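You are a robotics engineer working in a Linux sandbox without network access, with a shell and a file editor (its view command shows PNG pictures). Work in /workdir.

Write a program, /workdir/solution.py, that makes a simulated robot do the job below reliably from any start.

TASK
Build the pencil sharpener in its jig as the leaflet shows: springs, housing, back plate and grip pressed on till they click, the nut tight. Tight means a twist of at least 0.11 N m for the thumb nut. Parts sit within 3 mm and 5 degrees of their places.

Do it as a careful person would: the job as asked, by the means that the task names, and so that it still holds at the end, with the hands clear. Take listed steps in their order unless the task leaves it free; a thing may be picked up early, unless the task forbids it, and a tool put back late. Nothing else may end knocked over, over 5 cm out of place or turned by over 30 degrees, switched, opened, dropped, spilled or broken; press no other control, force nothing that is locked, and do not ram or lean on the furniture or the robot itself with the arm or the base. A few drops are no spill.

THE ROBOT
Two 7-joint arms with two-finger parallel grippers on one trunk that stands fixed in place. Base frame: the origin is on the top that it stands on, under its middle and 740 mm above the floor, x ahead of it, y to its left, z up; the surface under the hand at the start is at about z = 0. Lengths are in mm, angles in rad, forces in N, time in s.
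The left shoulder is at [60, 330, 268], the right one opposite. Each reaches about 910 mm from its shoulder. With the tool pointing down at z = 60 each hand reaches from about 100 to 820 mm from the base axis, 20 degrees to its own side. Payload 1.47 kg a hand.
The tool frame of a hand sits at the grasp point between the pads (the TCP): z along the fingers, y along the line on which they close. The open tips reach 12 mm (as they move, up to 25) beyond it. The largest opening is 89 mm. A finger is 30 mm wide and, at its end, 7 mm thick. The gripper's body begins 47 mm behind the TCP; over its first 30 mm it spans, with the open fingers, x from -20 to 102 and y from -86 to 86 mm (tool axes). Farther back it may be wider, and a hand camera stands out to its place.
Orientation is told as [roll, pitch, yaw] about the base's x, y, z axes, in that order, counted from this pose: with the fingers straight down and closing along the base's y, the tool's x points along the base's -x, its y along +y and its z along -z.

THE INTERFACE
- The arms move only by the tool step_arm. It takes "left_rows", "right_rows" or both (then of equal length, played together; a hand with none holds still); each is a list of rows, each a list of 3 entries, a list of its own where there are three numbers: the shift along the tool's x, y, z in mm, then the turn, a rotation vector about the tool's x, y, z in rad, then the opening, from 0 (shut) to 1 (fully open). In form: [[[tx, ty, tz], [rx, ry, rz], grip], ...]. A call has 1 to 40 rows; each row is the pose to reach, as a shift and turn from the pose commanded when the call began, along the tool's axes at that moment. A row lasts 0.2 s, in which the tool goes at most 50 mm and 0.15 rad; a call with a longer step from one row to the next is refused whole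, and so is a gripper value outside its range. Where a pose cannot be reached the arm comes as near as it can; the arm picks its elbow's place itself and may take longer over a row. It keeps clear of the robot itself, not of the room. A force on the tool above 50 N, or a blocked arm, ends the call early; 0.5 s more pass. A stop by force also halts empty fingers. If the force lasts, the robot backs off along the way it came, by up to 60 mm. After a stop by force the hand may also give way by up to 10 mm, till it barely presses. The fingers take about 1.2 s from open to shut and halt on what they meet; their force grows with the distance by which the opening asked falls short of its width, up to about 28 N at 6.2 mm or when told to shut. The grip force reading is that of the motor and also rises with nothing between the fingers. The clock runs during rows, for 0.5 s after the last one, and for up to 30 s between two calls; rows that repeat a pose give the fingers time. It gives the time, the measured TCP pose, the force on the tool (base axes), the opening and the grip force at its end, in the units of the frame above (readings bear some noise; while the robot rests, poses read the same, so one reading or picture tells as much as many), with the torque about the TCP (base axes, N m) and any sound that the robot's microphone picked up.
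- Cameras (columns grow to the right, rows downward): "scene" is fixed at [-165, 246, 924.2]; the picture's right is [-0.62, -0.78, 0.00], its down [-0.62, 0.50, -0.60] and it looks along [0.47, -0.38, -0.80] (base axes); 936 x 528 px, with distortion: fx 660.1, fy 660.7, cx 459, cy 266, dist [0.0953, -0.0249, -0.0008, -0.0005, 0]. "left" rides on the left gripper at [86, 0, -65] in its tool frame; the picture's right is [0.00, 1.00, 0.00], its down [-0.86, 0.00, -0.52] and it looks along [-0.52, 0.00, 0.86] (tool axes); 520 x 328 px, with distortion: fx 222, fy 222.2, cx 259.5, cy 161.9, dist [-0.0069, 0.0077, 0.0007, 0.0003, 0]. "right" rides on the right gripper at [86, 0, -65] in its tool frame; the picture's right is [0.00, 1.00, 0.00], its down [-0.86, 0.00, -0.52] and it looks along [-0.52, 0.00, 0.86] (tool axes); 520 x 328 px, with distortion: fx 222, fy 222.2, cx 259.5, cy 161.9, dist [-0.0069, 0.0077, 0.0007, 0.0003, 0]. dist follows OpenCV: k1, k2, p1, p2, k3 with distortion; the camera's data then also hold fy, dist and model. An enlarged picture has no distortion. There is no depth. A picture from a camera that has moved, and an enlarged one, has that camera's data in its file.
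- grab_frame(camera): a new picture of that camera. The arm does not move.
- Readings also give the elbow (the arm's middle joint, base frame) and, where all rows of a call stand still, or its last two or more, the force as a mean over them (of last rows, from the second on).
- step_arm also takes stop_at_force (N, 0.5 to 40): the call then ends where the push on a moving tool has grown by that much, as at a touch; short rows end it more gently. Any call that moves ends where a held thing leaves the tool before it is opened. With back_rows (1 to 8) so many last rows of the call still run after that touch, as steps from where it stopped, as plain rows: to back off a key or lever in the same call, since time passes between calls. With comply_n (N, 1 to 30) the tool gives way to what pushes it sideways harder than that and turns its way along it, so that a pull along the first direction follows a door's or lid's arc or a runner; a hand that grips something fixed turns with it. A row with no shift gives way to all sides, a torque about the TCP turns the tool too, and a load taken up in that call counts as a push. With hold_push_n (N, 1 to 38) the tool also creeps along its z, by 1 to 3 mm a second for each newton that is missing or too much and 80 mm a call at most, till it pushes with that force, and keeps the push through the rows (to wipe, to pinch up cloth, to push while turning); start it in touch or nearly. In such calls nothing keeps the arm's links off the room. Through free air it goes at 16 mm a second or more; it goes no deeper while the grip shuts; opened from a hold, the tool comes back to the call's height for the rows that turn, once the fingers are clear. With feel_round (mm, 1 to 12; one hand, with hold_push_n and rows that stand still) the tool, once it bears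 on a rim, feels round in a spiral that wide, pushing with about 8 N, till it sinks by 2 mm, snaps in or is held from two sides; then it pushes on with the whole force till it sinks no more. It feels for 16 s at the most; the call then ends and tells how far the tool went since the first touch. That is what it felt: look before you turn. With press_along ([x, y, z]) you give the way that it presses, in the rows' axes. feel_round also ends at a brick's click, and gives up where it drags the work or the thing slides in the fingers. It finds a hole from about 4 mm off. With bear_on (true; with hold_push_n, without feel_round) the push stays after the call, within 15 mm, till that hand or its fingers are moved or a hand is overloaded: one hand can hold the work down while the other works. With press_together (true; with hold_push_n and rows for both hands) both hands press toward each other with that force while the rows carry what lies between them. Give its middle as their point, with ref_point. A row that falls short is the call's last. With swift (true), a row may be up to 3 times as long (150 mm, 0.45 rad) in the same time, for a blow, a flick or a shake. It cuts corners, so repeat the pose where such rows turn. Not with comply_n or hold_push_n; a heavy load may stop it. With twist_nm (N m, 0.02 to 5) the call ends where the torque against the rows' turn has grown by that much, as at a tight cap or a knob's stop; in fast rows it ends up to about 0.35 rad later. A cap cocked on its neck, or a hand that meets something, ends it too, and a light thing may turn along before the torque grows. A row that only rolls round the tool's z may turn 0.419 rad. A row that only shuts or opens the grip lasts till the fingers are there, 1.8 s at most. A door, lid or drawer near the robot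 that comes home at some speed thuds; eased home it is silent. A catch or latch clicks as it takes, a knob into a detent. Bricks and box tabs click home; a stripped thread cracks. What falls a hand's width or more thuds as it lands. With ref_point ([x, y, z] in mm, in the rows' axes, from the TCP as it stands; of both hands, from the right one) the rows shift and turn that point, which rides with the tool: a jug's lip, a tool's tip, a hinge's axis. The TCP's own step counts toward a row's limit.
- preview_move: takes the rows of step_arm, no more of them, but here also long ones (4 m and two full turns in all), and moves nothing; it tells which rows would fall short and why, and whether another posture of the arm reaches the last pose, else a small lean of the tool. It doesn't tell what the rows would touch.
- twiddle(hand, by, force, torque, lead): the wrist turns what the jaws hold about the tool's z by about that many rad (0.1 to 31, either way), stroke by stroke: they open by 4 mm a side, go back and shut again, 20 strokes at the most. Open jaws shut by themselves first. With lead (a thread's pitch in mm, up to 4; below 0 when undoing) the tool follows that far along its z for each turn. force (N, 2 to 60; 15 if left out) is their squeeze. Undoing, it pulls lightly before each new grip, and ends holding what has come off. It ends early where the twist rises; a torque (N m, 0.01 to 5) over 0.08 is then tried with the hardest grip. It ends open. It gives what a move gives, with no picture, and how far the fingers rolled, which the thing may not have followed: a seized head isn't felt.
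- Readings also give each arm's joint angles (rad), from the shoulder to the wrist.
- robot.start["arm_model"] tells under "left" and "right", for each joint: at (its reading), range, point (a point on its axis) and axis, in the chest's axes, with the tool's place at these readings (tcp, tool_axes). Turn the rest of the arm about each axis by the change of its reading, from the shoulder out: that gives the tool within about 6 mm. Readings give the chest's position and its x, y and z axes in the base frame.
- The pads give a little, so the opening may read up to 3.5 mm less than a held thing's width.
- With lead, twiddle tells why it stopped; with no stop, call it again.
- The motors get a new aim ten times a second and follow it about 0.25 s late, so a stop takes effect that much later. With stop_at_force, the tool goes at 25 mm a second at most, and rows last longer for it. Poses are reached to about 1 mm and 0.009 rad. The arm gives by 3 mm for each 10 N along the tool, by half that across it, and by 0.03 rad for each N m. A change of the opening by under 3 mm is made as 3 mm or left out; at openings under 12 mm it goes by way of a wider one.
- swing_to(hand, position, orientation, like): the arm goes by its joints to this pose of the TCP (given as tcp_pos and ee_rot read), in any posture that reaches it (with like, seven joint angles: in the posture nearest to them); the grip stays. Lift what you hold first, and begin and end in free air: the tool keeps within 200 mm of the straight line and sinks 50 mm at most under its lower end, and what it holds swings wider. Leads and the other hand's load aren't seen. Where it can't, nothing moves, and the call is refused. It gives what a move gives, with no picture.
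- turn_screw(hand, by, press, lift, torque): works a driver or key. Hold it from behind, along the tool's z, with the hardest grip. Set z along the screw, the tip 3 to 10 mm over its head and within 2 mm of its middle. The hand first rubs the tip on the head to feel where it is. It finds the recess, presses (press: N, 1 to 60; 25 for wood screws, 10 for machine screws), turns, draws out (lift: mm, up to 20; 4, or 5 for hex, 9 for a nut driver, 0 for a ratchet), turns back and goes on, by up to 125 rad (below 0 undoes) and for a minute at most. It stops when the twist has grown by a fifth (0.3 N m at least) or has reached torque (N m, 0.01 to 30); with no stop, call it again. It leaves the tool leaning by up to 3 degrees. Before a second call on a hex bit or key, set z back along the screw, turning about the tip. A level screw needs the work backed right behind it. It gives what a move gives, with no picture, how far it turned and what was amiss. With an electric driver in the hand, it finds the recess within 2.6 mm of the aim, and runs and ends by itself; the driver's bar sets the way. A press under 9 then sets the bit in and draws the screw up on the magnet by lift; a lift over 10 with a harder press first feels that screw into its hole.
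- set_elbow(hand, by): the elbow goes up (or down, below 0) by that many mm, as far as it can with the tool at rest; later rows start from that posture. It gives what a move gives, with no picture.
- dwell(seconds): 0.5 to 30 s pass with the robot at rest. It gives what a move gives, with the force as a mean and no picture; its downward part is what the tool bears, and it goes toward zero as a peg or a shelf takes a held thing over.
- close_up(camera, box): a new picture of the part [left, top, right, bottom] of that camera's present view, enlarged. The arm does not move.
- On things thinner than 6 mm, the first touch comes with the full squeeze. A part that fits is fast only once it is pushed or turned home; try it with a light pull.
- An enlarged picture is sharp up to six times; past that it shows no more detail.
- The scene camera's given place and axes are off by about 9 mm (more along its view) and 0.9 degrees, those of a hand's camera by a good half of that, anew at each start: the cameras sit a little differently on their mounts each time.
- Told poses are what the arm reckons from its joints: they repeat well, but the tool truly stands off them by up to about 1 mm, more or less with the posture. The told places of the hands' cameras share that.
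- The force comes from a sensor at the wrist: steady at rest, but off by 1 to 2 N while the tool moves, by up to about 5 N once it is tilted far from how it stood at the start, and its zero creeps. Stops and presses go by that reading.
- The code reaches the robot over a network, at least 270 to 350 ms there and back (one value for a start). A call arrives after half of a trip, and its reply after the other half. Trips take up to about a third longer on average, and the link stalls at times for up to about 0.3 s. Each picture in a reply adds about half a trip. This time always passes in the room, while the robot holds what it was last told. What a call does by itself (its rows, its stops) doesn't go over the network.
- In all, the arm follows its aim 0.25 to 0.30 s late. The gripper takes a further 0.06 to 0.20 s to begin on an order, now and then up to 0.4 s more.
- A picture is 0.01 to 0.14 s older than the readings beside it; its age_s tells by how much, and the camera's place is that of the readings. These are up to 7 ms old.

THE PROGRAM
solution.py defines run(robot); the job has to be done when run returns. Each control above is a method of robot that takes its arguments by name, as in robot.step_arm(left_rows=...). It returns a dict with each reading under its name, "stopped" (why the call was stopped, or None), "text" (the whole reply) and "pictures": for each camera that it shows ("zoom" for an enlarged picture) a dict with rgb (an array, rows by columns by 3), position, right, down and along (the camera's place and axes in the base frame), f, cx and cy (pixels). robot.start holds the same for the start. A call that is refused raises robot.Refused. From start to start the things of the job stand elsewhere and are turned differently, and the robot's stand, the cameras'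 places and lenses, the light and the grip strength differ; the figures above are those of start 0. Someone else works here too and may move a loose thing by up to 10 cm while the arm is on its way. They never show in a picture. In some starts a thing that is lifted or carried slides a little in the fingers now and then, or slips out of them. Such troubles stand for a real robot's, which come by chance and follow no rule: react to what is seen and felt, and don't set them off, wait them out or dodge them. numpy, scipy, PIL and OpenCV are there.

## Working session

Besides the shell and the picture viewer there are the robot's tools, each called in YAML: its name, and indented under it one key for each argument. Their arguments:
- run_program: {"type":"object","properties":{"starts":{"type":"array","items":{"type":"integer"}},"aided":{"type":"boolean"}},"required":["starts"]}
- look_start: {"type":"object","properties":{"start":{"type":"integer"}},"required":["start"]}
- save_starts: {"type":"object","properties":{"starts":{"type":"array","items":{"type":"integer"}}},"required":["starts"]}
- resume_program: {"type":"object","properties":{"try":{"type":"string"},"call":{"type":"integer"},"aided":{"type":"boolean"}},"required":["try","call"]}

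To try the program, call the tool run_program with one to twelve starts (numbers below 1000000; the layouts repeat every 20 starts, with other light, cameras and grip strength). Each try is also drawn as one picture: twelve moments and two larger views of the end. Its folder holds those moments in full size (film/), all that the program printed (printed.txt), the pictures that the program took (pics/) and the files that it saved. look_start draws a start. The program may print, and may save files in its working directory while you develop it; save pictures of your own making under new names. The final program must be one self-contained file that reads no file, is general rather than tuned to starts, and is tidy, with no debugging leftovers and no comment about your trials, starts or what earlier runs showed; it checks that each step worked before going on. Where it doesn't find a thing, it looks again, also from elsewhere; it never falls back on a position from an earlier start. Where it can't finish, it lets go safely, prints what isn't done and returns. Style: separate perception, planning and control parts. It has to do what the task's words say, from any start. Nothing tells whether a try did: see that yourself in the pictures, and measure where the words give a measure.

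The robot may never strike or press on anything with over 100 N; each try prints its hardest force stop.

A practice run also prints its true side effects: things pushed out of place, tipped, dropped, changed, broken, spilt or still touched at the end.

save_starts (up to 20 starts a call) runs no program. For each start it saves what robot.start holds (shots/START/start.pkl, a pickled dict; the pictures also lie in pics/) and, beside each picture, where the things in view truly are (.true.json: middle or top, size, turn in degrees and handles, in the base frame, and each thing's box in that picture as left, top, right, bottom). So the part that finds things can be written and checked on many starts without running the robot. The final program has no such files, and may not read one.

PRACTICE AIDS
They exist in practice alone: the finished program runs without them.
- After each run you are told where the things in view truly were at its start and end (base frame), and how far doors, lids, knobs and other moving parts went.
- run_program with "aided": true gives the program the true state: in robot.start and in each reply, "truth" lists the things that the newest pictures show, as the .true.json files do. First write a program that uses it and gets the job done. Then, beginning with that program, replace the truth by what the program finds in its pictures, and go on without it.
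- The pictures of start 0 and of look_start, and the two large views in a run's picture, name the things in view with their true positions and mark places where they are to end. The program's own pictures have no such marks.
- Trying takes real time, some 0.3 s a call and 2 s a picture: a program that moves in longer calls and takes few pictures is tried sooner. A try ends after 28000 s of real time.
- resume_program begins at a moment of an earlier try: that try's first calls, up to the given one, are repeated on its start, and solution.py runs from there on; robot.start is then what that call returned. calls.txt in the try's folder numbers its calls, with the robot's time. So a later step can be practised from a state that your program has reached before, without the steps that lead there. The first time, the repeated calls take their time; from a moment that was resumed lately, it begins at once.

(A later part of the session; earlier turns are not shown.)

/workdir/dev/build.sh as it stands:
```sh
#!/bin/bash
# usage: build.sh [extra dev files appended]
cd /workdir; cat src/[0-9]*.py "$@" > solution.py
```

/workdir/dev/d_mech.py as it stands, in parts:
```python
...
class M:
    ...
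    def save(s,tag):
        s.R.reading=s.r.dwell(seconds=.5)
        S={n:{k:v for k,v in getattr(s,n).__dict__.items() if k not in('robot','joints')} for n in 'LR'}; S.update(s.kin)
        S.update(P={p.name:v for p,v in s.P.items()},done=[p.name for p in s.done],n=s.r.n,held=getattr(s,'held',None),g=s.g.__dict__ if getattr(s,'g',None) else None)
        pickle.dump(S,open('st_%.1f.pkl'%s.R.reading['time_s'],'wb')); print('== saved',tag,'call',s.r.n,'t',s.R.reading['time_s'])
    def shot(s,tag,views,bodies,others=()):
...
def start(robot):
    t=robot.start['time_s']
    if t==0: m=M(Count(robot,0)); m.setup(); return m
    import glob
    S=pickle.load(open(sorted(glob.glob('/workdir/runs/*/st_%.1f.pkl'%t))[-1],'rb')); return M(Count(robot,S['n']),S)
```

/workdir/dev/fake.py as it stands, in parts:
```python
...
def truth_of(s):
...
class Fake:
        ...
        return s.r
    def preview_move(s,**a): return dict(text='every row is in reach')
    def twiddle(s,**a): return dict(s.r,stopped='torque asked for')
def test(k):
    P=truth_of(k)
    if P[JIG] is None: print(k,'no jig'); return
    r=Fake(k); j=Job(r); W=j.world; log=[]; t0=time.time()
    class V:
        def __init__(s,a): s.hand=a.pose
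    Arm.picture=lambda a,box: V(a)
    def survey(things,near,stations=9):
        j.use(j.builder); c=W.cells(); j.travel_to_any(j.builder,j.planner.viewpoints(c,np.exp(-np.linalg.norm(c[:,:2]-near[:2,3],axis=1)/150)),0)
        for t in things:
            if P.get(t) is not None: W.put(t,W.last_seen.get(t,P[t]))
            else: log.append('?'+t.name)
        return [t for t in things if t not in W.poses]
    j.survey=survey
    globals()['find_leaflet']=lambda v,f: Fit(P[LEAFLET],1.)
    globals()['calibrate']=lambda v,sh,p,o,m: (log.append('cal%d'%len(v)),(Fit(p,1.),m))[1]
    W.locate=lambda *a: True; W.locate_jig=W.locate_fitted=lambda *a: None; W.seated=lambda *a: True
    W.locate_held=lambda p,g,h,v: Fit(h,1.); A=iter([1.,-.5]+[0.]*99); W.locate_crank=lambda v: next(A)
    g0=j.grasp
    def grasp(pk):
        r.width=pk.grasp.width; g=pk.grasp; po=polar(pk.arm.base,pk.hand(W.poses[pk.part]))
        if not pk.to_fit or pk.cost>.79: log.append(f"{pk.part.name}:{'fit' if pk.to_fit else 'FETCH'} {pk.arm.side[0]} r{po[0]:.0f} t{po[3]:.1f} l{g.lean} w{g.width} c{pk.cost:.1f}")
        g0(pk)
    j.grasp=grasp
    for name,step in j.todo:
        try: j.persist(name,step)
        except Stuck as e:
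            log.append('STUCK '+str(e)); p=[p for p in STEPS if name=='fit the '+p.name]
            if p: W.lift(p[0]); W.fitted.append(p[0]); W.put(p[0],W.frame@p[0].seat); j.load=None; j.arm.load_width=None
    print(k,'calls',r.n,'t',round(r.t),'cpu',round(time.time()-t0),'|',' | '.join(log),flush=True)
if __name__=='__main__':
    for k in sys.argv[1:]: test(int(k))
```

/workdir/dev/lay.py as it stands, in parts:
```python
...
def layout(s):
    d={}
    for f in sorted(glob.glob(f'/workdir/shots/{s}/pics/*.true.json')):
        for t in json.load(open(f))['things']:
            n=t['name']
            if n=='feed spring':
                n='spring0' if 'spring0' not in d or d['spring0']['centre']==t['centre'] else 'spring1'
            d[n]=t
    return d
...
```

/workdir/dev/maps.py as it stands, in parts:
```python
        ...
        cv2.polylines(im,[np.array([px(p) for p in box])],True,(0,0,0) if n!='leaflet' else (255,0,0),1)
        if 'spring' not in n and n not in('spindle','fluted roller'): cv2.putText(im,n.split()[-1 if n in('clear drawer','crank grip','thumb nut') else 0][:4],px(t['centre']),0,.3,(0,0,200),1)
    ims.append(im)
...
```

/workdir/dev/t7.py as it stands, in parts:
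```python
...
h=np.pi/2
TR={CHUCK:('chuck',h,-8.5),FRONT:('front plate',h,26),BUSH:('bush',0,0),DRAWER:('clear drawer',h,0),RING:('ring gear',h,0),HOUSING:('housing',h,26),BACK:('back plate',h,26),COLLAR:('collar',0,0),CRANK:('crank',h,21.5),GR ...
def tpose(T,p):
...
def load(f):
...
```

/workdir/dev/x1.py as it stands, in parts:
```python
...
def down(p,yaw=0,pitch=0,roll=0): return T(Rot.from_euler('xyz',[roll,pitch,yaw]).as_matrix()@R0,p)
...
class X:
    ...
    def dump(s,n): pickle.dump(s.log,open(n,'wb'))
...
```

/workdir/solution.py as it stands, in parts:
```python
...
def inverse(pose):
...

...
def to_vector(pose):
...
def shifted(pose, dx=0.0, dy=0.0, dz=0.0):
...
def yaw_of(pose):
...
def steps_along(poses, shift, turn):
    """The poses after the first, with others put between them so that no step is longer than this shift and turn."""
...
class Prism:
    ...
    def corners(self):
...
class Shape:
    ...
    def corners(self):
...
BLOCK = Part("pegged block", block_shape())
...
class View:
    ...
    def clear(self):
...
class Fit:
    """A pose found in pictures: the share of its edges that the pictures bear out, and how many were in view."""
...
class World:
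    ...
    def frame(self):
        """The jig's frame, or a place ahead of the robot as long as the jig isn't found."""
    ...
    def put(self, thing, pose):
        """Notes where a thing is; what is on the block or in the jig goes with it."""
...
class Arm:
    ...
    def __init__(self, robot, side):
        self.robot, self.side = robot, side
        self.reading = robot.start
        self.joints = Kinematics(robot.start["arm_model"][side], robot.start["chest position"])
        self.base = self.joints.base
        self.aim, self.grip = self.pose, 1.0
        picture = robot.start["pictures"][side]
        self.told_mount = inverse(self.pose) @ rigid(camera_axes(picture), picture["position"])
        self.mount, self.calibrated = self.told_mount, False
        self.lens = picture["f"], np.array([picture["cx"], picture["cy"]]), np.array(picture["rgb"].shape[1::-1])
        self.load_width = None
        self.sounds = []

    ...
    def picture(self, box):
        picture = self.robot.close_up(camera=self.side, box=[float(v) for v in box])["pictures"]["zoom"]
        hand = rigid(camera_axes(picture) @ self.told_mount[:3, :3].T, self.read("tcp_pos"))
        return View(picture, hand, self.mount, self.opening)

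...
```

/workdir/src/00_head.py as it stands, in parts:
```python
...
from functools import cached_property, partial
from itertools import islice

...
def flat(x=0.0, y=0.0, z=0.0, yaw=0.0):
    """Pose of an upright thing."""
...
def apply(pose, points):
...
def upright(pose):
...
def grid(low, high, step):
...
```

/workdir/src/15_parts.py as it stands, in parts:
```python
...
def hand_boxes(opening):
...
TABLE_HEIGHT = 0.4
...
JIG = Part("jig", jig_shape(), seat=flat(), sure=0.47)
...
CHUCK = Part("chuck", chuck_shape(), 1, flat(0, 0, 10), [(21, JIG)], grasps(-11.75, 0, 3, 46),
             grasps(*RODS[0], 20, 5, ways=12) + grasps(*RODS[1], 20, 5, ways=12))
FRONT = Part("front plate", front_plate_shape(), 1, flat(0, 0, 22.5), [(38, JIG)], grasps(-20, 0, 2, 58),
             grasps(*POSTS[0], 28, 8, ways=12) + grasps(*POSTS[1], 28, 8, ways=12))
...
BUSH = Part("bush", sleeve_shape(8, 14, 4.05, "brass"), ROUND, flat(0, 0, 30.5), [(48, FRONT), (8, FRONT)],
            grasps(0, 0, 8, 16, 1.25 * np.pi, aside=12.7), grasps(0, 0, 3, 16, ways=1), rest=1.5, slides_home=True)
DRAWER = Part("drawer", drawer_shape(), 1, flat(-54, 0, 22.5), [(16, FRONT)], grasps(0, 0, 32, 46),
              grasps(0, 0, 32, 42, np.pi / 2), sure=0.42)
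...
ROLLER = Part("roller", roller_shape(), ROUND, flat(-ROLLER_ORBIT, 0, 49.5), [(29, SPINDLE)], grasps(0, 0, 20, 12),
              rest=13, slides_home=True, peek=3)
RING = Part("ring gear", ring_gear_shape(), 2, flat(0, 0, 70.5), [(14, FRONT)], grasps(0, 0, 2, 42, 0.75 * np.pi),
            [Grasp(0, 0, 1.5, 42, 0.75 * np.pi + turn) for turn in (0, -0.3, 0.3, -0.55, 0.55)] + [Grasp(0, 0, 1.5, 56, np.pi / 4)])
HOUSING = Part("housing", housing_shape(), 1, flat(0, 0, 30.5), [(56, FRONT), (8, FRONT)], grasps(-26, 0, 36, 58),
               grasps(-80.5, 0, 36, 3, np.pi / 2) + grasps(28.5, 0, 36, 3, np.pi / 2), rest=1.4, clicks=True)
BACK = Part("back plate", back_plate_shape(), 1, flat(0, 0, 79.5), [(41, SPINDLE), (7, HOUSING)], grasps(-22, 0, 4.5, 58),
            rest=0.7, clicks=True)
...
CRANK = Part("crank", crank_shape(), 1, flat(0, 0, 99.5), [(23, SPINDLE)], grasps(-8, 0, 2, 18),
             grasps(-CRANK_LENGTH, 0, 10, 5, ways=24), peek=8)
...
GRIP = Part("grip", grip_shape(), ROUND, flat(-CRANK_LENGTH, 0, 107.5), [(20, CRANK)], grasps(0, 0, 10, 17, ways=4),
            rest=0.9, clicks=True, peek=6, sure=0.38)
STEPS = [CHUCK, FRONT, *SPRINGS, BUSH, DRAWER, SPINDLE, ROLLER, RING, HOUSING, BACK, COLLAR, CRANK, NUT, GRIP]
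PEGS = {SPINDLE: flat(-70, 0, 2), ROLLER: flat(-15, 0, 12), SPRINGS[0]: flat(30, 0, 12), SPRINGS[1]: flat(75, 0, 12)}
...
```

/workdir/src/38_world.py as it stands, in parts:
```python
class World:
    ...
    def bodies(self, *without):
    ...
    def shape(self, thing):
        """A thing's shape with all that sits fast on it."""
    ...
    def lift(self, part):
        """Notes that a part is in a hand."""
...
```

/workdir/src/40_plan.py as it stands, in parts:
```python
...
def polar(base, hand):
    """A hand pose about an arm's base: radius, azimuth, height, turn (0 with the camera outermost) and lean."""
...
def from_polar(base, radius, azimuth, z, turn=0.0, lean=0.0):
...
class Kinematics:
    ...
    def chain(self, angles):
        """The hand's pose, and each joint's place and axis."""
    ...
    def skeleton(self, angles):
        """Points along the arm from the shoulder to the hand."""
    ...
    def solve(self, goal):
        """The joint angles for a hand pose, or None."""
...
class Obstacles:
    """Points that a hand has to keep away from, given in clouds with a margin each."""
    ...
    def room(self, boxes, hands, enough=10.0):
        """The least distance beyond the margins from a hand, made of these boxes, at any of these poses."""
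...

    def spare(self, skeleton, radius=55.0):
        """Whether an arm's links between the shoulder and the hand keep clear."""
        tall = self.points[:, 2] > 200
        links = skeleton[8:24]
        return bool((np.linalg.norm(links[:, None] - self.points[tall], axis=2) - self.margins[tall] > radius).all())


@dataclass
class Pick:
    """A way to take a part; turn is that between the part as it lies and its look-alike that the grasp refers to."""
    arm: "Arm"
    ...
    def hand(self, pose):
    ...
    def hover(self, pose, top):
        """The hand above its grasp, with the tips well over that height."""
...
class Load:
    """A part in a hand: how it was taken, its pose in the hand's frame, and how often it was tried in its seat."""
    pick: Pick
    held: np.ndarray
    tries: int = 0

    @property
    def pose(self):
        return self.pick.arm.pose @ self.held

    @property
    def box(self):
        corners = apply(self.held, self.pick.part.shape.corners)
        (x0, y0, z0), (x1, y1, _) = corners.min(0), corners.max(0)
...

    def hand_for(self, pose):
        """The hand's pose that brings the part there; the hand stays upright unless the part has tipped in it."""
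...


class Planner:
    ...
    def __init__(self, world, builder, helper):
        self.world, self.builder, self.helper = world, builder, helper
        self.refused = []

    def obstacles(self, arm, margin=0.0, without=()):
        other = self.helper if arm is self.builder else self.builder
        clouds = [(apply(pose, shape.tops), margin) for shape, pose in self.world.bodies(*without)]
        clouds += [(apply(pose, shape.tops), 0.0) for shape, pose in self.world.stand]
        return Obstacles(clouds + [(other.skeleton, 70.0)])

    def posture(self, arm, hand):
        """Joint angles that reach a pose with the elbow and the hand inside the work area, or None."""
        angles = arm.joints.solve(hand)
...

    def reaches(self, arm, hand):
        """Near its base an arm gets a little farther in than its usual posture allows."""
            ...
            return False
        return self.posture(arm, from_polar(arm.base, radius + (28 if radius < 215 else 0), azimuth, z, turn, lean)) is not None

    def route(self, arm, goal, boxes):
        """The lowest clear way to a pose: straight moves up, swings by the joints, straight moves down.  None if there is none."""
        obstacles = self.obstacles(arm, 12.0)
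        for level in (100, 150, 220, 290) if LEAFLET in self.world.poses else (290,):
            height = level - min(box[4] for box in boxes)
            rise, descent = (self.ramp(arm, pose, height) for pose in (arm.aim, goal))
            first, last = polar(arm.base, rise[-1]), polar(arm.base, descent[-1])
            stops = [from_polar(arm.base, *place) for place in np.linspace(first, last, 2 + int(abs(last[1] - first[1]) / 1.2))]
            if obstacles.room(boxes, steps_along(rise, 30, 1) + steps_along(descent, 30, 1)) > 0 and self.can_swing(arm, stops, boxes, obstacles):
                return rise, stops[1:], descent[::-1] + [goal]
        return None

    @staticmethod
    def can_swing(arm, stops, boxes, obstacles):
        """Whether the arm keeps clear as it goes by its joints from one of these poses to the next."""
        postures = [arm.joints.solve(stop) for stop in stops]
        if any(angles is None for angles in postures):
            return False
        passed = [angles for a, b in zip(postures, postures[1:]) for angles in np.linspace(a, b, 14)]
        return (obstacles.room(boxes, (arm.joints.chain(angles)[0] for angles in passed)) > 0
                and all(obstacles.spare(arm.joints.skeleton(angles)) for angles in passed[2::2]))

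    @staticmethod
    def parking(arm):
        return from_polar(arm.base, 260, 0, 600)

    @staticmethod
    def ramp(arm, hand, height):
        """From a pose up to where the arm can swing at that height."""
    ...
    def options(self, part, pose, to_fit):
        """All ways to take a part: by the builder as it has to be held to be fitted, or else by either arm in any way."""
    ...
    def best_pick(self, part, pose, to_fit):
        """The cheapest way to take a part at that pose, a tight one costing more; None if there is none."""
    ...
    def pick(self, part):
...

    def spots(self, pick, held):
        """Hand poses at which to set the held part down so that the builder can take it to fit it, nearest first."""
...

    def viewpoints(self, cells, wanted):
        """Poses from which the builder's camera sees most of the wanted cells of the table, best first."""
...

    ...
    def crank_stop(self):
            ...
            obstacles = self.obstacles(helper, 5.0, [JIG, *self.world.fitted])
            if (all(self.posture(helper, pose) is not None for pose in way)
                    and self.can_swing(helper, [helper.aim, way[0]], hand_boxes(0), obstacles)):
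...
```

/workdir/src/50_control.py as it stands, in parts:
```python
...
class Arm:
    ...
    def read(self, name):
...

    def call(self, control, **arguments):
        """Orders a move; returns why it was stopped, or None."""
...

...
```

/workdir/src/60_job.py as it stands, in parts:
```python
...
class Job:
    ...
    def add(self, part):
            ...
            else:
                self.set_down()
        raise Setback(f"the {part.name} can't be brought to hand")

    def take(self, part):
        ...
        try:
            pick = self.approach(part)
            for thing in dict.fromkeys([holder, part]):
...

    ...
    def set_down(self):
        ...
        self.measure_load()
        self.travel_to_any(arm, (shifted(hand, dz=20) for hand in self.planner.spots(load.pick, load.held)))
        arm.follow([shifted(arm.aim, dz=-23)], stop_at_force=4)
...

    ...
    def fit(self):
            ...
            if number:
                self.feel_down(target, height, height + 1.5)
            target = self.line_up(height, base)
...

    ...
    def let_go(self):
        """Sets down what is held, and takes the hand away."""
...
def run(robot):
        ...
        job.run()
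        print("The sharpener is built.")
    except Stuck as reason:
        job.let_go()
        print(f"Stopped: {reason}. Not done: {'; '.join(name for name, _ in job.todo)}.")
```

```bash
cd /workdir && cat > dev/t12.py <<'E'
exec(open('/workdir/dev/fake.py').read().split("if __name__=='__main__':\n    for k")[0])
def why(k,part):
    r=Fake(k); j=Job(r); R=j.builder; W=j.world; P=truth_of(k); PL=j.planner
    W.put(JIG,P[JIG])
    for p,v in P.items():
        if p is not JIG and (p not in STEPS or STEPS.index(p)>=STEPS.index(part)): W.put(p,v)
    for p in PEGS:
        if STEPS.index(p)<STEPS.index(part): W.lift(p)
    j.helper.reading=dict(r.start); j.helper.reading['left_joint angles']=j.helper.joints.solve(PL.parking(j.helper))
    pose=W.poses[part]
    for pk in PL.options(part,pose,True)[:4]:
        b=hand_boxes(pk.grasp.opening); H=[pk.hand(pose),pk.hover(pose,part.shape.height)]
        near=[(round(Obstacles([(apply(po,sh.tops),0.)]).room(b,H),1),n) for n,sh,po in [(t.name,t.shape,v) for t,v in W.poses.items() if t is not part]+[('stand',*x) for x in W.stand]]
        print(k,part.name,polar(R.base,H[0])[[0,3]],'room',[x for x in near if x[0]<8],'self',round(Obstacles([(apply(pose,part.shape.tops),0.)]).room(b,H[:1]),1),'reach',PL.reaches(R,H[0]))
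for k,p in ((0,RING),(0,CRANK),(1,CHUCK),(1,FRONT),(1,GRIP),(1,CRANK),(2,CHUCK),(6,CHUCK),(6,FRONT),(6,DRAWER),(7,CHUCK),(7,FRONT),(9,CHUCK),(9,FRONT),(18,CHUCK),(18,DRAWER),(18,ROLLER),(19,CHUCK),(19,GRIP),(3,RING),(3,BUSH),(3,HOUSING),(3,BACK),(3,FRONT)): why(k,p)
E
python dev/t12.py; python dev/maps.py
```

```text
0 ring gear [200.422  -1.384] room [] self 6.0 reach False
0 ring gear [200.422   1.758] room [] self 6.0 reach False
0 crank [195.62    1.452] room [] self 6.0 reach False
0 crank [195.62   -1.689] room [] self 6.0 reach False
1 chuck [303.625  -2.025] room [(-1.0, 'drawer'), (0.3, 'stand')] self 6.0 reach True
1 chuck [303.625   1.116] room [(-1.0, 'drawer'), (-1.0, 'stand')] self 6.0 reach True
1 front plate [553.945  -0.802] room [(-1.0, 'housing')] self 6.0 reach True
1 front plate [553.945   2.339] room [(-1.0, 'housing')] self 6.0 reach True
1 grip [231.266  -0.066] room [] self 5.9 reach False
1 grip [231.266   0.196] room [] self 5.9 reach False
1 grip [231.266  -0.328] room [] self 5.9 reach False
1 grip [231.266   0.458] room [] self 5.9 reach False
1 crank [226.277   1.353] room [] self 6.0 reach False
1 crank [226.277  -1.789] room [] self 6.0 reach False
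2 chuck [201.399  -0.961] room [(-1.0, 'drawer')] self 6.0 reach False
2 chuck [201.399   2.181] room [(-1.0, 'drawer')] self 6.0 reach False
6 chuck [269.011  -1.639] room [(-1.0, 'drawer'), (-1.0, 'stand')] self 6.0 reach True
6 chuck [269.011   1.502] room [(-1.0, 'drawer'), (-1.0, 'stand')] self 6.0 reach True
6 drawer [351.275  -1.696] room [(-1.0, 'stand')] self 6.0 reach True
6 drawer [351.275   1.446] room [(-1.0, 'stand')] self 6.0 reach True
7 chuck [344.696  -1.089] room [(-1.0, 'stand')] self 6.0 reach True
7 chuck [344.696   2.053] room [(-1.0, 'stand')] self 6.0 reach True
7 front plate [552.285  -1.215] room [(2.8, 'stand')] self 6.0 reach True
7 front plate [552.285   1.927] room [(2.8, 'stand')] self 6.0 reach True
9 chuck [290.579  -1.276] room [(-1.0, 'stand')] self 6.0 reach True
9 chuck [290.579   1.866] room [(-1.0, 'stand')] self 6.0 reach True
18 chuck [247.301  -1.299] room [(-1.0, 'drawer'), (-1.0, 'stand')] self 6.0 reach True
18 chuck [247.301   1.843] room [(-1.0, 'drawer'), (-1.0, 'stand')] self 6.0 reach True
18 drawer [329.293  -1.147] room [(-1.0, 'stand')] self 6.0 reach True
18 drawer [329.293   1.994] room [(-1.0, 'stand')] self 6.0 reach True
18 roller [216.15   -0.058] room [] self 6.0 reach False
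18 roller [216.15    0.203] room [] self 6.0 reach False
18 roller [216.15  -0.32] room [] self 6.0 reach False
18 roller [216.15    0.465] room [] self 6.0 reach False
19 chuck [351.143  -1.178] room [(-1.0, 'drawer')] self 6.0 reach True
19 chuck [351.143   1.964] room [(-1.0, 'drawer')] self 6.0 reach True
19 grip [216.379   0.028] room [] self 5.9 reach False
19 grip [216.379  -0.234] room [] self 5.9 reach False
19 grip [216.379   0.29 ] room [] self 5.9 reach False
19 grip [216.379  -0.496] room [] self 5.9 reach False
3 ring gear [493.146  -0.094] room [(5.6, 'stand')] self 6.0 reach True
3 ring gear [493.146   3.047] room [] self 6.0 reach False
3 bush [585.232   0.019] room [(-1.0, 'stand')] self 6.0 reach False
3 bush [585.611  -0.248] room [(-1.0, 'stand')] self 6.0 reach False
3 bush [585.737   0.287] room [(-1.0, 'stand')] self 6.0 reach False
3 bush [586.846  -0.515] room [(-1.0, 'stand')] self 6.0 reach False
3 housing [872.17   -2.062] room [] self 6.0 reach False
3 housing [872.17    1.079] room [] self 6.0 reach False
3 back plate [637.99    0.396] room [] self 6.0 reach True
3 back plate [637.99   -2.746] room [] self 6.0 reach True
3 front plate [757.173  -1.756] room [] self 6.0 reach False
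3 front plate [757.173   1.385] room [] self 6.0 reach False
```

View /workdir/pics/m1.png

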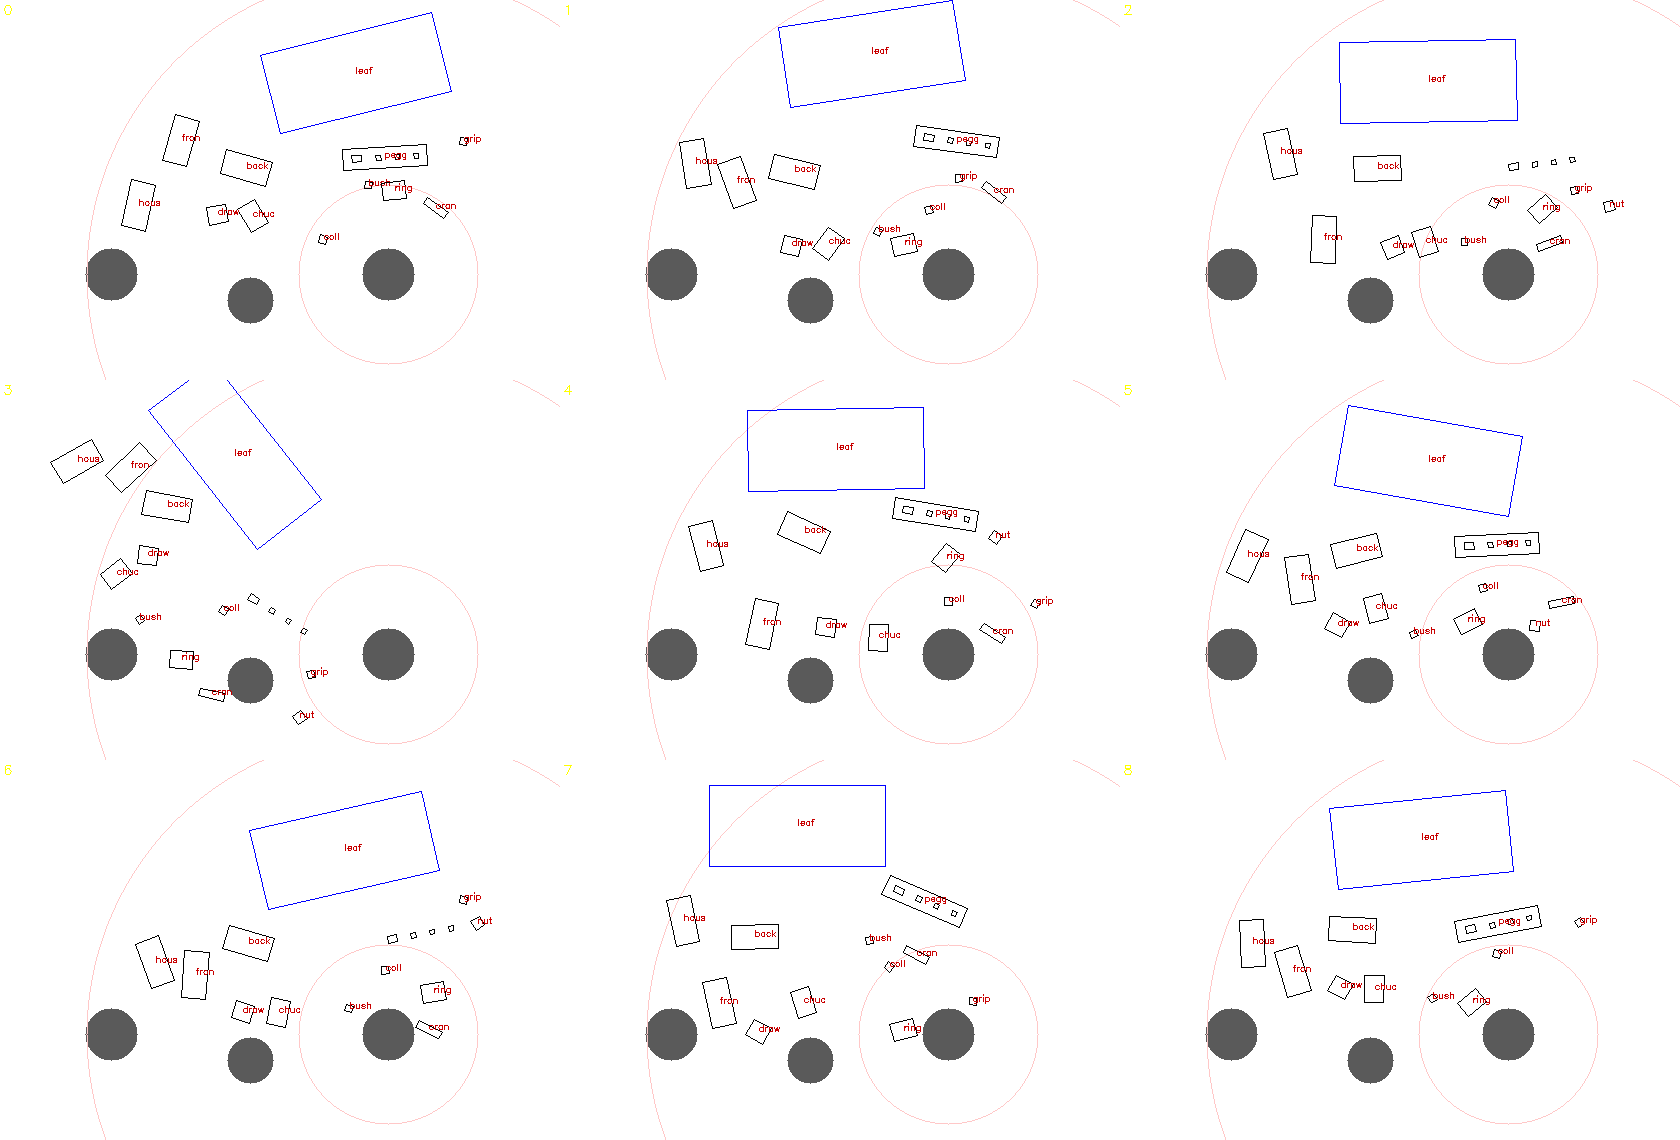

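```bash
cd /workdir && python - <<'E'
p='src/40_plan.py'; s=open(p).read()
def swap(a,b,new):
    global s
    i=s.index(a); j=s.index(b,i); s=s[:i]+new+s[j:]
swap('        self.refused = []','    def posture(','''        self.refused = []
        self.parked = {arm: arm.joints.skeleton(arm.joints.solve(self.parking(arm))) for arm in (builder, helper)}

    def obstacles(self, arm, margin=0.0, without=()):
        """The things on the table, the robot's stand, and the other arm where it is parked."""
        clouds = [(apply(pose, shape.tops), margin) for shape, pose in self.world.bodies(*without)]
        clouds += [(apply(pose, shape.tops), 0.0) for shape, pose in self.world.stand]
        return Obstacles(clouds + [(self.parked[self.helper if arm is self.builder else self.builder], 60.0)])

''')
swap('    def spare(','\n\n@dataclass','''    def spare(self, skeleton, radius=55.0):
        """Whether an arm's links between the elbow and the hand keep clear of all but its own shoulder."""
        tall = (self.points[:, 2] > 200) & (np.linalg.norm(self.points[:, :2] - skeleton[0, :2], axis=1) > 100)
        links = skeleton[8:24]
        return bool((np.linalg.norm(links[:, None] - self.points[tall], axis=2) - self.margins[tall] > radius).all())
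''')
s=s.replace("radius + (28 if radius < 215 else 0)","radius + (38 if radius < 230 else 0)")
swap('    def spots(','    def viewpoints(','''    def spots(self, load):
        """Hand poses at which to set the held part down so that the builder can take it to fit it; near and roomy ones first."""
        arm, part, table = load.pick.arm, load.pick.part, self.world.table
        obstacles = self.obstacles(arm)
        taken = cKDTree(obstacles.points[obstacles.points[:, 2] < 130, :2])
        cells = grid(table.min(0), table.max(0), 20)
        radii = np.linalg.norm(cells - self.builder.base, axis=1)
        apart = np.min([np.linalg.norm(cells - pose[:2, 3], axis=1) for _, pose in self.world.stand], axis=0)
        room = taken.query(cells)[0]
        usable = (Delaunay(table).find_simplex(cells) >= 0) & (radii > 235) & (radii < 640) & (apart > 170) & (room > 25)
        costs = np.linalg.norm(cells - arm.aim[:2, 3], axis=1) - 6 * room.clip(0, 25 + part.shape.radius)
        carried = arm.aim @ load.held
        middle = apply(carried, part.shape.corners).mean(0)[:2]
        for dearest, count in ((0.65, 60), (3.0, 300)):
            for cell, eighth in product(cells[usable][np.argsort(costs[usable])[:count]], (0, 1, -1, 2, -2, 3, -3, 4)):
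                move = flat(*cell, TABLE_HEIGHT - carried[2, 3], eighth * np.pi / 4) @ flat(*-middle)
                pose, hand = upright(move @ carried), move @ arm.aim
                if (taken.query(apply(pose, part.shape.tops)[:, :2])[0].min() > 15
                        and obstacles.room(hand_boxes(load.pick.grasp.opening), [hand]) > 6 and self.reaches(arm, hand)):
                    again = self.best_pick(part, pose, True)
                    if again and again.cost < dearest:
                        yield hand

''')
open(p,'w').write(s)
E
sed -i 's/from itertools import islice/from itertools import islice, product/' src/00_head.py; sed -i 's/self.planner.spots(load.pick, load.held)/self.planner.spots(load)/' src/60_job.py
python - <<'E'
p='/workdir/src/50_control.py'; s=open(p).read()
i=s.index("    @property\n    def skeleton"); j=s.index("    def call(")
open(p,'w').write(s[:i]+s[j:])
E
export OMP_NUM_THREADS=1 OPENBLAS_NUM_THREADS=1; (python dev/fake.py 0 1 2 3 5 6 7 >/tmp/f1 2>&1 & python dev/fake.py 9 12 13 15 17 18 19 >/tmp/f2 2>&1; wait); cat /tmp/f1 /tmp/f2 | uniq -c | cut -c1-600
```

```text
      1 0 calls 358 t 729 cpu 3 | cal6 | collar:FETCH r r173 t0.5 l0.15 w18 c0.6 | thumb nut:FETCH r r163 t0.0 l0.15 w24 c0.5
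      1 1 calls 396 t 807 cpu 4 | cal6 | chuck:FETCH r r308 t0.2 l0.0 w5 c0.7 | front plate:FETCH r r569 t-0.2 l0.0 w8 c0.8 | ring gear:FETCH r r123 t0.3 l0.3 w42 c1.0 | collar:FETCH r r157 t-0.0 l0.15 w18 c0.5 | thumb nut:FETCH r r144 t-0.1 l0.15 w24 c0.5
      1 2 calls 406 t 829 cpu 8 | cal6 | chuck:FETCH r r185 t0.1 l0.0 w5 c0.7 | bush:FETCH r r127 t0.1 l0.3 w16 c0.9 | drawer:fit r r283 t-1.0 l0.0 w46 c1.2 | ring gear:FETCH r r171 t-0.1 l0.15 w42 c0.5 | collar:FETCH r r170 t0.0 l0.15 w18 c0.5 | crank:FETCH r r105 t-0.4 l0.3 w18 c1.0
      1 Setback in 'fit the thumb nut': there is no way to take the thumb nut.
      2 Setback in 'fit the thumb nut': the right arm has no clear way.
      1 3 calls 445 t 897 cpu 12 | cal6 | front plate:FETCH r r737 t2.0 l0.15 w8 c1.6 | bush:FETCH r r598 t-1.6 l0.15 w16 c0.8 | ring gear:FETCH r r493 t1.5 l0.0 w56 c0.4 | cal6 | housing:FETCH l r467 t-1.2 l0.0 w58 c3.3 | crank:FETCH l r280 t-2.2 l0.6 w5 c6.1
      1 5 calls 393 t 805 cpu 3 | cal6 | chuck:fit r r324 t-1.0 l0.0 w46 c0.9 | drawer:fit r r414 t-1.9 l0.0 w46 c2.1 | ring gear:FETCH r r121 t0.6 l0.3 w42 c1.1 | collar:FETCH r r166 t-0.1 l0.15 w18 c0.5 | crank:FETCH r r162 t-0.6 l0.15 w18 c0.6 | thumb nut:FETCH r r92 t-0.1 l0.45 w24 c1.4
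      1 6 calls 449 t 915 cpu 4 | cal6 | chuck:FETCH r r285 t-2.1 l0.0 w5 c1.2 | front plate:FETCH r r478 t-0.2 l0.0 w8 c0.7 | bush:FETCH r r109 t0.0 l0.3 w16 c0.9 | drawer:FETCH r r352 t-1.7 l0.45 w46 c1.8 | ring gear:FETCH r r142 t-0.0 l0.15 w42 c0.5 | collar:FETCH r r150 t-0.0 l0.15 w18 c0.5 | crank:FETCH r r114 t0.0 l0.3 w5 c1.6
      1 7 calls 385 t 783 cpu 3 | cal6 | chuck:FETCH r r373 t0.0 l0.0 w5 c0.7 | front plate:fit r r552 t-1.2 l0.0 w58 c2.1 | ring gear:FETCH r r103 t0.1 l0.3 w42 c0.9 | thumb nut:FETCH r r77 t-0.1 l0.6 w24 c3.5 | grip:FETCH r r97 t0.0 l0.45 w17 c1.4
      1 9 calls 423 t 856 cpu 5 | cal6 | chuck:FETCH r r315 t-1.2 l0.0 w5 c1.0 | front plate:FETCH r r477 t0.2 l0.0 w8 c0.7 | bush:FETCH r r86 t-0.7 l0.45 w16 c3.2 | ring gear:FETCH r r130 t-0.1 l0.3 w42 c0.9 | collar:FETCH r r134 t-0.1 l0.3 w18 c0.9
      1 12 calls 429 t 871 cpu 4 | cal6 | chuck:FETCH r r224 t-0.6 l0.0 w5 c0.9 | bush:FETCH r r132 t0.0 l0.3 w16 c0.9 | ring gear:FETCH r r110 t0.0 l0.3 w42 c0.9 | collar:FETCH r r90 t-0.3 l0.6 w18 c2.4 | thumb nut:FETCH r r102 t0.1 l0.45 w24 c1.4
      1 13 calls 369 t 745 cpu 3 | cal6 | front plate:fit r r568 t-1.0 l0.0 w58 c0.8 | collar:FETCH r r137 t0.1 l0.3 w18 c0.9 | crank:FETCH r r141 t0.1 l0.15 w5 c1.2
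      1 15 calls 367 t 752 cpu 6 | cal6 | bush:FETCH r r128 t0.0 l0.3 w16 c0.9 | ring gear:FETCH r r171 t-0.0 l0.15 w42 c0.5 | collar:FETCH r r120 t0.7 l0.3 w18 c1.1
      1 17 calls 390 t 798 cpu 8 | cal6 | ring gear:FETCH r r147 t-0.1 l0.15 w42 c0.5 | collar:FETCH r r168 t0.1 l0.15 w18 c0.5 | crank:FETCH r r115 t0.1 l0.3 w5 c1.6 | grip:FETCH r r166 t-0.1 l0.15 w17 c0.5
      1 18 calls 423 t 863 cpu 4 | cal6 | chuck:FETCH r r230 t-0.3 l0.0 w5 c0.8 | front plate:fit r r449 t-1.2 l0.0 w58 c1.7 | bush:FETCH r r106 t0.1 l0.3 w16 c0.9 | drawer:FETCH r r329 t-1.2 l0.45 w46 c1.6 | ring gear:FETCH r r117 t0.4 l0.3 w56 c1.0 | collar:FETCH r r90 t-0.1 l0.45 w18 c2.0
      1 19 calls 385 t 787 cpu 3 | cal6 | chuck:FETCH r r378 t-0.1 l0.0 w5 c0.7 | spindle:fit r r361 t-2.0 l0.0 w8 c1.3 | collar:FETCH r r117 t0.5 l0.3 w18 c1.0 | crank:FETCH r r104 t-0.0 l0.3 w5 c1.6 | thumb nut:FETCH r r109 t-0.1 l0.3 w24 c0.9
```

```bash
cd /workdir && python - <<'E'
p='src/40_plan.py'; s=open(p).read()
def swap(a,b,new):
    global s
    i=s.index(a); j=s.index(b,i); s=s[:i]+new+s[j:]
swap('    def posture(','    def reaches(','''    def has_room(self, arm, angles, obstacles):
        """Whether the elbow and the hand stay inside the work area, and the links clear of the obstacles."""
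        skeleton = arm.joints.skeleton(angles)
        return (apply(inverse(self.world.frame), skeleton)[:, :2] < self.ROOM_ENDS).all() and obstacles.spare(skeleton)

    def can_stand(self, arm, hand):
        angles = arm.joints.solve(hand)
        return angles is not None and self.has_room(arm, angles, self.obstacles(arm, without=self.world.poses))

''')
s=s.replace("return self.posture(arm, from_polar(arm.base, radius + (38 if radius < 230 else 0), azimuth, z, turn, lean)) is not None","return self.can_stand(arm, from_polar(arm.base, radius + (38 if radius < 230 else 0), azimuth, z, turn, lean))")
s=s.replace("all(self.posture(helper, pose) is not None for pose in way)","all(self.can_stand(helper, pose) for pose in way)")
swap('    def route(','    @staticmethod\n    def parking','''    def route(self, arm, goal, boxes):
        """The lowest clear way to a pose: straight moves up, swings by the joints, straight moves down.  None if there is none.

        To get past the trunk, the hand may swing round tucked in close to the arm's base.
        """
        obstacles = self.obstacles(arm, 12.0)
        for tucked, level in product((False, True), (100, 150, 220, 290) if LEAFLET in self.world.poses else (290,)):
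            height = level - min(box[4] for box in boxes)
            rise, descent = (self.ramp(arm, pose, height) for pose in (arm.aim, goal))
            first, last = polar(arm.base, rise[-1]), polar(arm.base, descent[-1])
            places = list(np.linspace(first, last, 2 + int(abs(last[1] - first[1]) / 1.2)))
            if tucked:
                places = [first, *((185, *place[1:]) for place in places), last]
            stops = [from_polar(arm.base, *place) for place in places]
            if obstacles.room(boxes, steps_along(rise, 30, 1) + steps_along(descent, 30, 1)) > 0 and self.can_swing(arm, stops, boxes, obstacles):
                return rise, stops[1:], descent[::-1] + [goal]
        return None

    def can_swing(self, arm, stops, boxes, obstacles):
        """Whether the arm keeps clear as it goes by its joints from one of these poses to the next."""
        postures = [arm.joints.solve(stop) for stop in stops]
        if any(angles is None for angles in postures):
            return False
        passed = [angles for a, b in zip(postures, postures[1:]) for angles in np.linspace(a, b, 14)]
        return (obstacles.room(boxes, (arm.joints.chain(angles)[0] for angles in passed)) > 0
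                and all(self.has_room(arm, angles, obstacles) for angles in passed[3::2]))

''')
open(p,'w').write(s)
E
cat > dev/d_log.py <<'E'


import pickle,time,os,glob,re,traceback
cv2.setNumThreads(1)
np.set_printoptions(suppress=True,linewidth=200,precision=2)
ALL=[JIG,BLOCK,LEAFLET]+STEPS; BY={p.name:p for p in ALL}
LOG=open('log.txt','w',buffering=1); T0=time.time(); G={}
def log(*a): print(*a,file=LOG)
def pv(p):
    v=to_vector(p); return '[%.1f %.1f %.1f|%.3f %.3f %.3f]'%tuple(v)
TN={'drawer':'clear drawer','roller':'fluted roller','grip':'crank grip','spring 1':'feed spring','spring 2':'feed spring'}
class Count:
    def __init__(s,r,n,start): s.r=r; s.n=n; s.start=start; s.Refused=r.Refused; s.truth=[]; s.t=r.start['time_s']; s.pics=0
    def __getattr__(s,k):
        def f(**a):
            s.n+=1
            try: rep=getattr(s.r,k)(**a)
            except s.r.Refused as e: log('   #',s.n,k,'REFUSED',str(e)[:300]); raise
            s.t=rep.get('time_s',s.t); s.truth=rep.get('truth',[]); s.pics+=k=='close_up'
            if k=='preview_move' and 'every row is in reach' not in rep['text']: log('   #',s.n,'preview',rep['text'][:260].replace('\n',' '))
            if rep.get('stopped') or rep.get('heard'): log('   #',s.n,k,re.sub('the force on the tool changed by as much.*','touch',str(rep.get('stopped')))[:200],rep.get('heard') or '')
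            return rep
        return f
def wstate(W): return dict(poses={p.name:v for p,v in W.poses.items()},last_seen={p.name:v for p,v in W.last_seen.items()},pegged=[p.name for p in W.pegged],fitted=[p.name for p in W.fitted],table=W.table)
def wload(W,S):
    W.poses={BY[n]:v for n,v in S['poses'].items()}; W.last_seen={BY[n]:v for n,v in S['last_seen'].items()}; W.pegged=[BY[n] for n in S['pegged']]; W.fitted=[BY[n] for n in S['fitted']]; W.table=S['table']
def vpack(v): return dict(png=cv2.imencode('.png',v.rgb)[1],f=v.focal,cx=v.centre[0],cy=v.centre[1],hand=v.hand,opening=v.opening,mount=inverse(v.hand)@v.pose)
FITS=[]
_refine=refine
def refine(*a,**k):
    f=_refine(*a,**k); FITS.append((f,a[2])); return f
def tru(part,pose):
    n=TN.get(part.name,part.name); T=[t for t in G['r'].truth if t['name']==n]
    if not T: return ''
    c=(part.shape.corners.min(0)+part.shape.corners.max(0))/2; c=apply(pose,c); t=min(T,key=lambda t:np.linalg.norm(t['centre']-c))
    return 'truth%s yaw %s tilt %s'%((t['centre']-c).round(1),t['yaw'],t.get('tilt'))
def watch(name):
    fn=getattr(World,name)
    def w(W,*a):
        S=wstate(W); FITS.clear(); r=fn(W,*a); part=a[0] if isinstance(a[0],Part) else JIG if name=='locate_jig' else CRANK
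        V=[x for x in a if isinstance(x,list) and x and isinstance(x[0],View)][0]; G['k']=G.get('k',0)+1
        if FITS:
            f,p0=FITS[0] if name=='seated' else max(FITS,key=lambda x:x[0].score); d=pv(inverse(p0)@f.pose)
            if name=='locate_held': d=pv(inverse(a[2])@r.pose)+' vs grasp '+pv(r.pose@a[1].hand); f=Fit(V[0].hand@r.pose,r.score)
            if name in('locate_fitted','locate_crank','seated'): d+=' seat '+pv(inverse(W.frame@part.seat)@f.pose)
            if name!='spot' or part in W.poses: log('  %03d'%G['k'],name,part.name,'%.2f'%f.score,d if name!='spot' else pv(W.poses[part]),r if isinstance(r,(bool,np.bool_)) else '',tru(part,f.pose) if name not in('spot','locate_jig') else '')
            if name!='spot': pickle.dump(dict(name=name,part=part.name,S=S,views=[vpack(v) for v in V],pose=f.pose,start=p0,held=a[2] if name=='locate_held' else None,grasp=a[1].__dict__ if name=='locate_held' else None,extra=[x[1] for x in a[-1]] if name in('locate_jig','locate_fitted') else None,truth=G['r'].truth),open('m/%03d.pkl'%G['k'],'wb'))
        return r
    setattr(World,name,w)
for n in('spot','locate','locate_jig','locate_fitted','seated','locate_crank','locate_held'): watch(n)
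def after(cls,name,say):
    fn=getattr(cls,name)
    def w(s,*a,**k):
        r=fn(s,*a,**k); log('  ',name,say(s,r,*a)); return r
    setattr(cls,name,w)
after(Job,'approach',lambda s,r,p:f"{r.arm.side} {'fit' if r.to_fit else 'FETCH'} {polar(r.arm.base,s.arm.aim)} w{r.grasp.width} c{r.cost:.1f} J{r.arm.read('joint angles')} t{G['r'].t}")
after(Job,'grasp',lambda s,r,p:f"w {s.arm.load_width} now {s.arm.opening} F{s.arm.read('ft_force')}")
after(Job,'feel_down',lambda s,r,t,g,e:f"{pv(inverse(s.load.hand_for(t))@s.builder.pose)} F{s.builder.read('ft_force')} w{s.builder.opening}")
after(Job,'line_up',lambda s,r,h,b:f"{h} {pv(inverse(s.load.hand_for(shifted(r,dz=h)))@s.builder.pose)}")
after(Job,'calibrate',lambda s,r,a:f"{a.side} {pv(inverse(a.told_mount)@a.mount)} jig {pv(s.world.frame)}")
after(Job,'survey',lambda s,r,*a:f"missing {[p.name for p in r]} t{G['r'].t}")
after(Job,'set_down',lambda s,r:f"{polar(s.arm.base,s.arm.aim)}")
after(Arm,'press',lambda s,r:f"{r} z{s.pose[2,3]:.1f}")
after(Arm,'roll',lambda s,r,a:f"{a:.2f} z{s.pose[2,3]:.1f} w{s.opening}")
after(Arm,'twiddle',lambda s,r,*a:f"{s.reading['text'][-200:]!r}")
_persist=Job.persist
def persist(s,name,step):
    r=G['r']; log('==',name,'call',r.n,'t',r.t,'real',round(time.time()-T0),'cpu',round(time.process_time()),'pics',r.pics)
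    _persist(s,name,step)
    if G['aided'] and name.split()[0] in('run','tighten','turn'):
        r.close_up(camera='right',box=[100,20,420,222]); log('   truth',[(t['name'],t['centre'],t['yaw'],t.get('tilt')) for t in r.truth if t['name'] in('crank','spindle','thumb nut')],'jig yaw',round(np.degrees(yaw_of(s.world.frame)),1))
    r.dwell(seconds=.5)
    S=dict(W=wstate(s.world),n=r.n,start=r.start,left=len(s.todo)-1,arm=s.arm.side,arms={a.side:{k:getattr(a,k) for k in('reading','aim','grip','mount','calibrated')} for a in(s.builder,s.helper)})
    pickle.dump(S,open('st_%.1f.pkl'%r.t,'wb')); log('== saved after',name,'call',r.n)
Job.persist=persist
_print=print
def print(*a,**k):
    if 'file' not in k: log('!!',*a,'call',G['r'].n); _print(str(*a)[:140])
    else: _print(*a,**k)
def run(robot):
    os.makedirs('m',exist_ok=True); t=robot.start['time_s']; S=None; G['aided']='truth' in robot.start
    if t>0:
        for f in sorted(glob.glob('/workdir/runs/*/st_%.1f.pkl'%t)):
            C=pickle.load(open(f,'rb'))
            if np.allclose(C['arms']['right']['aim'][:3,3],robot.start['right_tcp_pos'],atol=4): S=C
    r=G['r']=Count(robot,S['n'] if S else 0,S['start'] if S else robot.start); job=Job(r)
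    if S:
        wload(job.world,S['W']); job.todo=job.todo[-S['left']:]
        for a in(job.builder,job.helper):
            a.__dict__.update(S['arms'][a.side])
            if a.side==S['arm']: job.arm=a
    if 'hook' in globals(): hook(job)
    try:
        job.run(); print('The sharpener is built.')
    except Stuck as reason:
        job.let_go(); print(f'Stopped: {reason}')
    except Exception:
        log(traceback.format_exc()); raise
    log('== end call',r.n,'t',r.t,'real',round(time.time()-T0),'cpu',round(time.process_time()),'pics',r.pics)
E
export OMP_NUM_THREADS=1 OPENBLAS_NUM_THREADS=1; (python dev/fake.py 0 1 3 >/tmp/f1 2>&1 & python dev/fake.py 7 18 19 >/tmp/f2 2>&1; wait); cat /tmp/f1 /tmp/f2 | uniq -c | cut -c1-400; df -h /workdir | tail -1; du -sh runs; dev/build.sh dev/d_log.py; python -c "import ast;ast.parse(open('solution.py').read())"; python -m pyflakes solution.py 2>&1 | head
```

```text
      1 0 calls 358 t 729 cpu 3 | cal6 | collar:FETCH r r173 t0.5 l0.15 w18 c0.6 | thumb nut:FETCH r r163 t0.0 l0.15 w24 c0.5
      1 1 calls 396 t 807 cpu 3 | cal6 | chuck:FETCH r r308 t0.2 l0.0 w5 c0.7 | front plate:FETCH r r569 t-0.2 l0.0 w8 c0.8 | ring gear:FETCH r r123 t0.3 l0.3 w42 c1.0 | collar:FETCH r r157 t-0.0 l0.15 w18 c0.5 | thumb nut:FETCH r r144 t-0.1 l0.15 w24 c0.5
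      1 3 calls 420 t 854 cpu 5 | cal6 | front plate:FETCH r r737 t2.0 l0.15 w8 c1.6 | bush:FETCH r r598 t-1.6 l0.15 w16 c0.8 | ring gear:fit r r493 t-0.1 l0.0 w42 c0.9 | cal6 | housing:FETCH l r467 t-1.2 l0.0 w58 c3.3 | crank:FETCH l r280 t-2.2 l0.6 w5 c6.1
      1 7 calls 385 t 783 cpu 3 | cal6 | chuck:FETCH r r373 t0.0 l0.0 w5 c0.7 | front plate:fit r r552 t-1.2 l0.0 w58 c2.1 | ring gear:FETCH r r103 t0.1 l0.3 w42 c0.9 | thumb nut:FETCH r r77 t-0.1 l0.6 w24 c3.5 | grip:FETCH r r97 t0.0 l0.45 w17 c1.4
      1 18 calls 423 t 863 cpu 3 | cal6 | chuck:FETCH r r230 t-0.3 l0.0 w5 c0.8 | front plate:fit r r449 t-1.2 l0.0 w58 c1.7 | bush:FETCH r r106 t0.1 l0.3 w16 c0.9 | drawer:FETCH r r329 t-1.2 l0.45 w46 c1.6 | ring gear:FETCH r r117 t0.4 l0.3 w56 c1.0 | collar:FETCH r r90 t-0.1 l0.45 w18 c2.0
      1 19 calls 385 t 787 cpu 3 | cal6 | chuck:FETCH r r378 t-0.1 l0.0 w5 c0.7 | spindle:fit r r361 t-2.0 l0.0 w8 c1.3 | collar:FETCH r r117 t0.5 l0.3 w18 c1.0 | crank:FETCH r r104 t-0.0 l0.3 w5 c1.6 | thumb nut:FETCH r r109 t-0.1 l0.3 w24 c0.9
/dev/vda        252G  2.5G   79G   4% /
1.1G	runs
python3.13: No module named pyflakes
```

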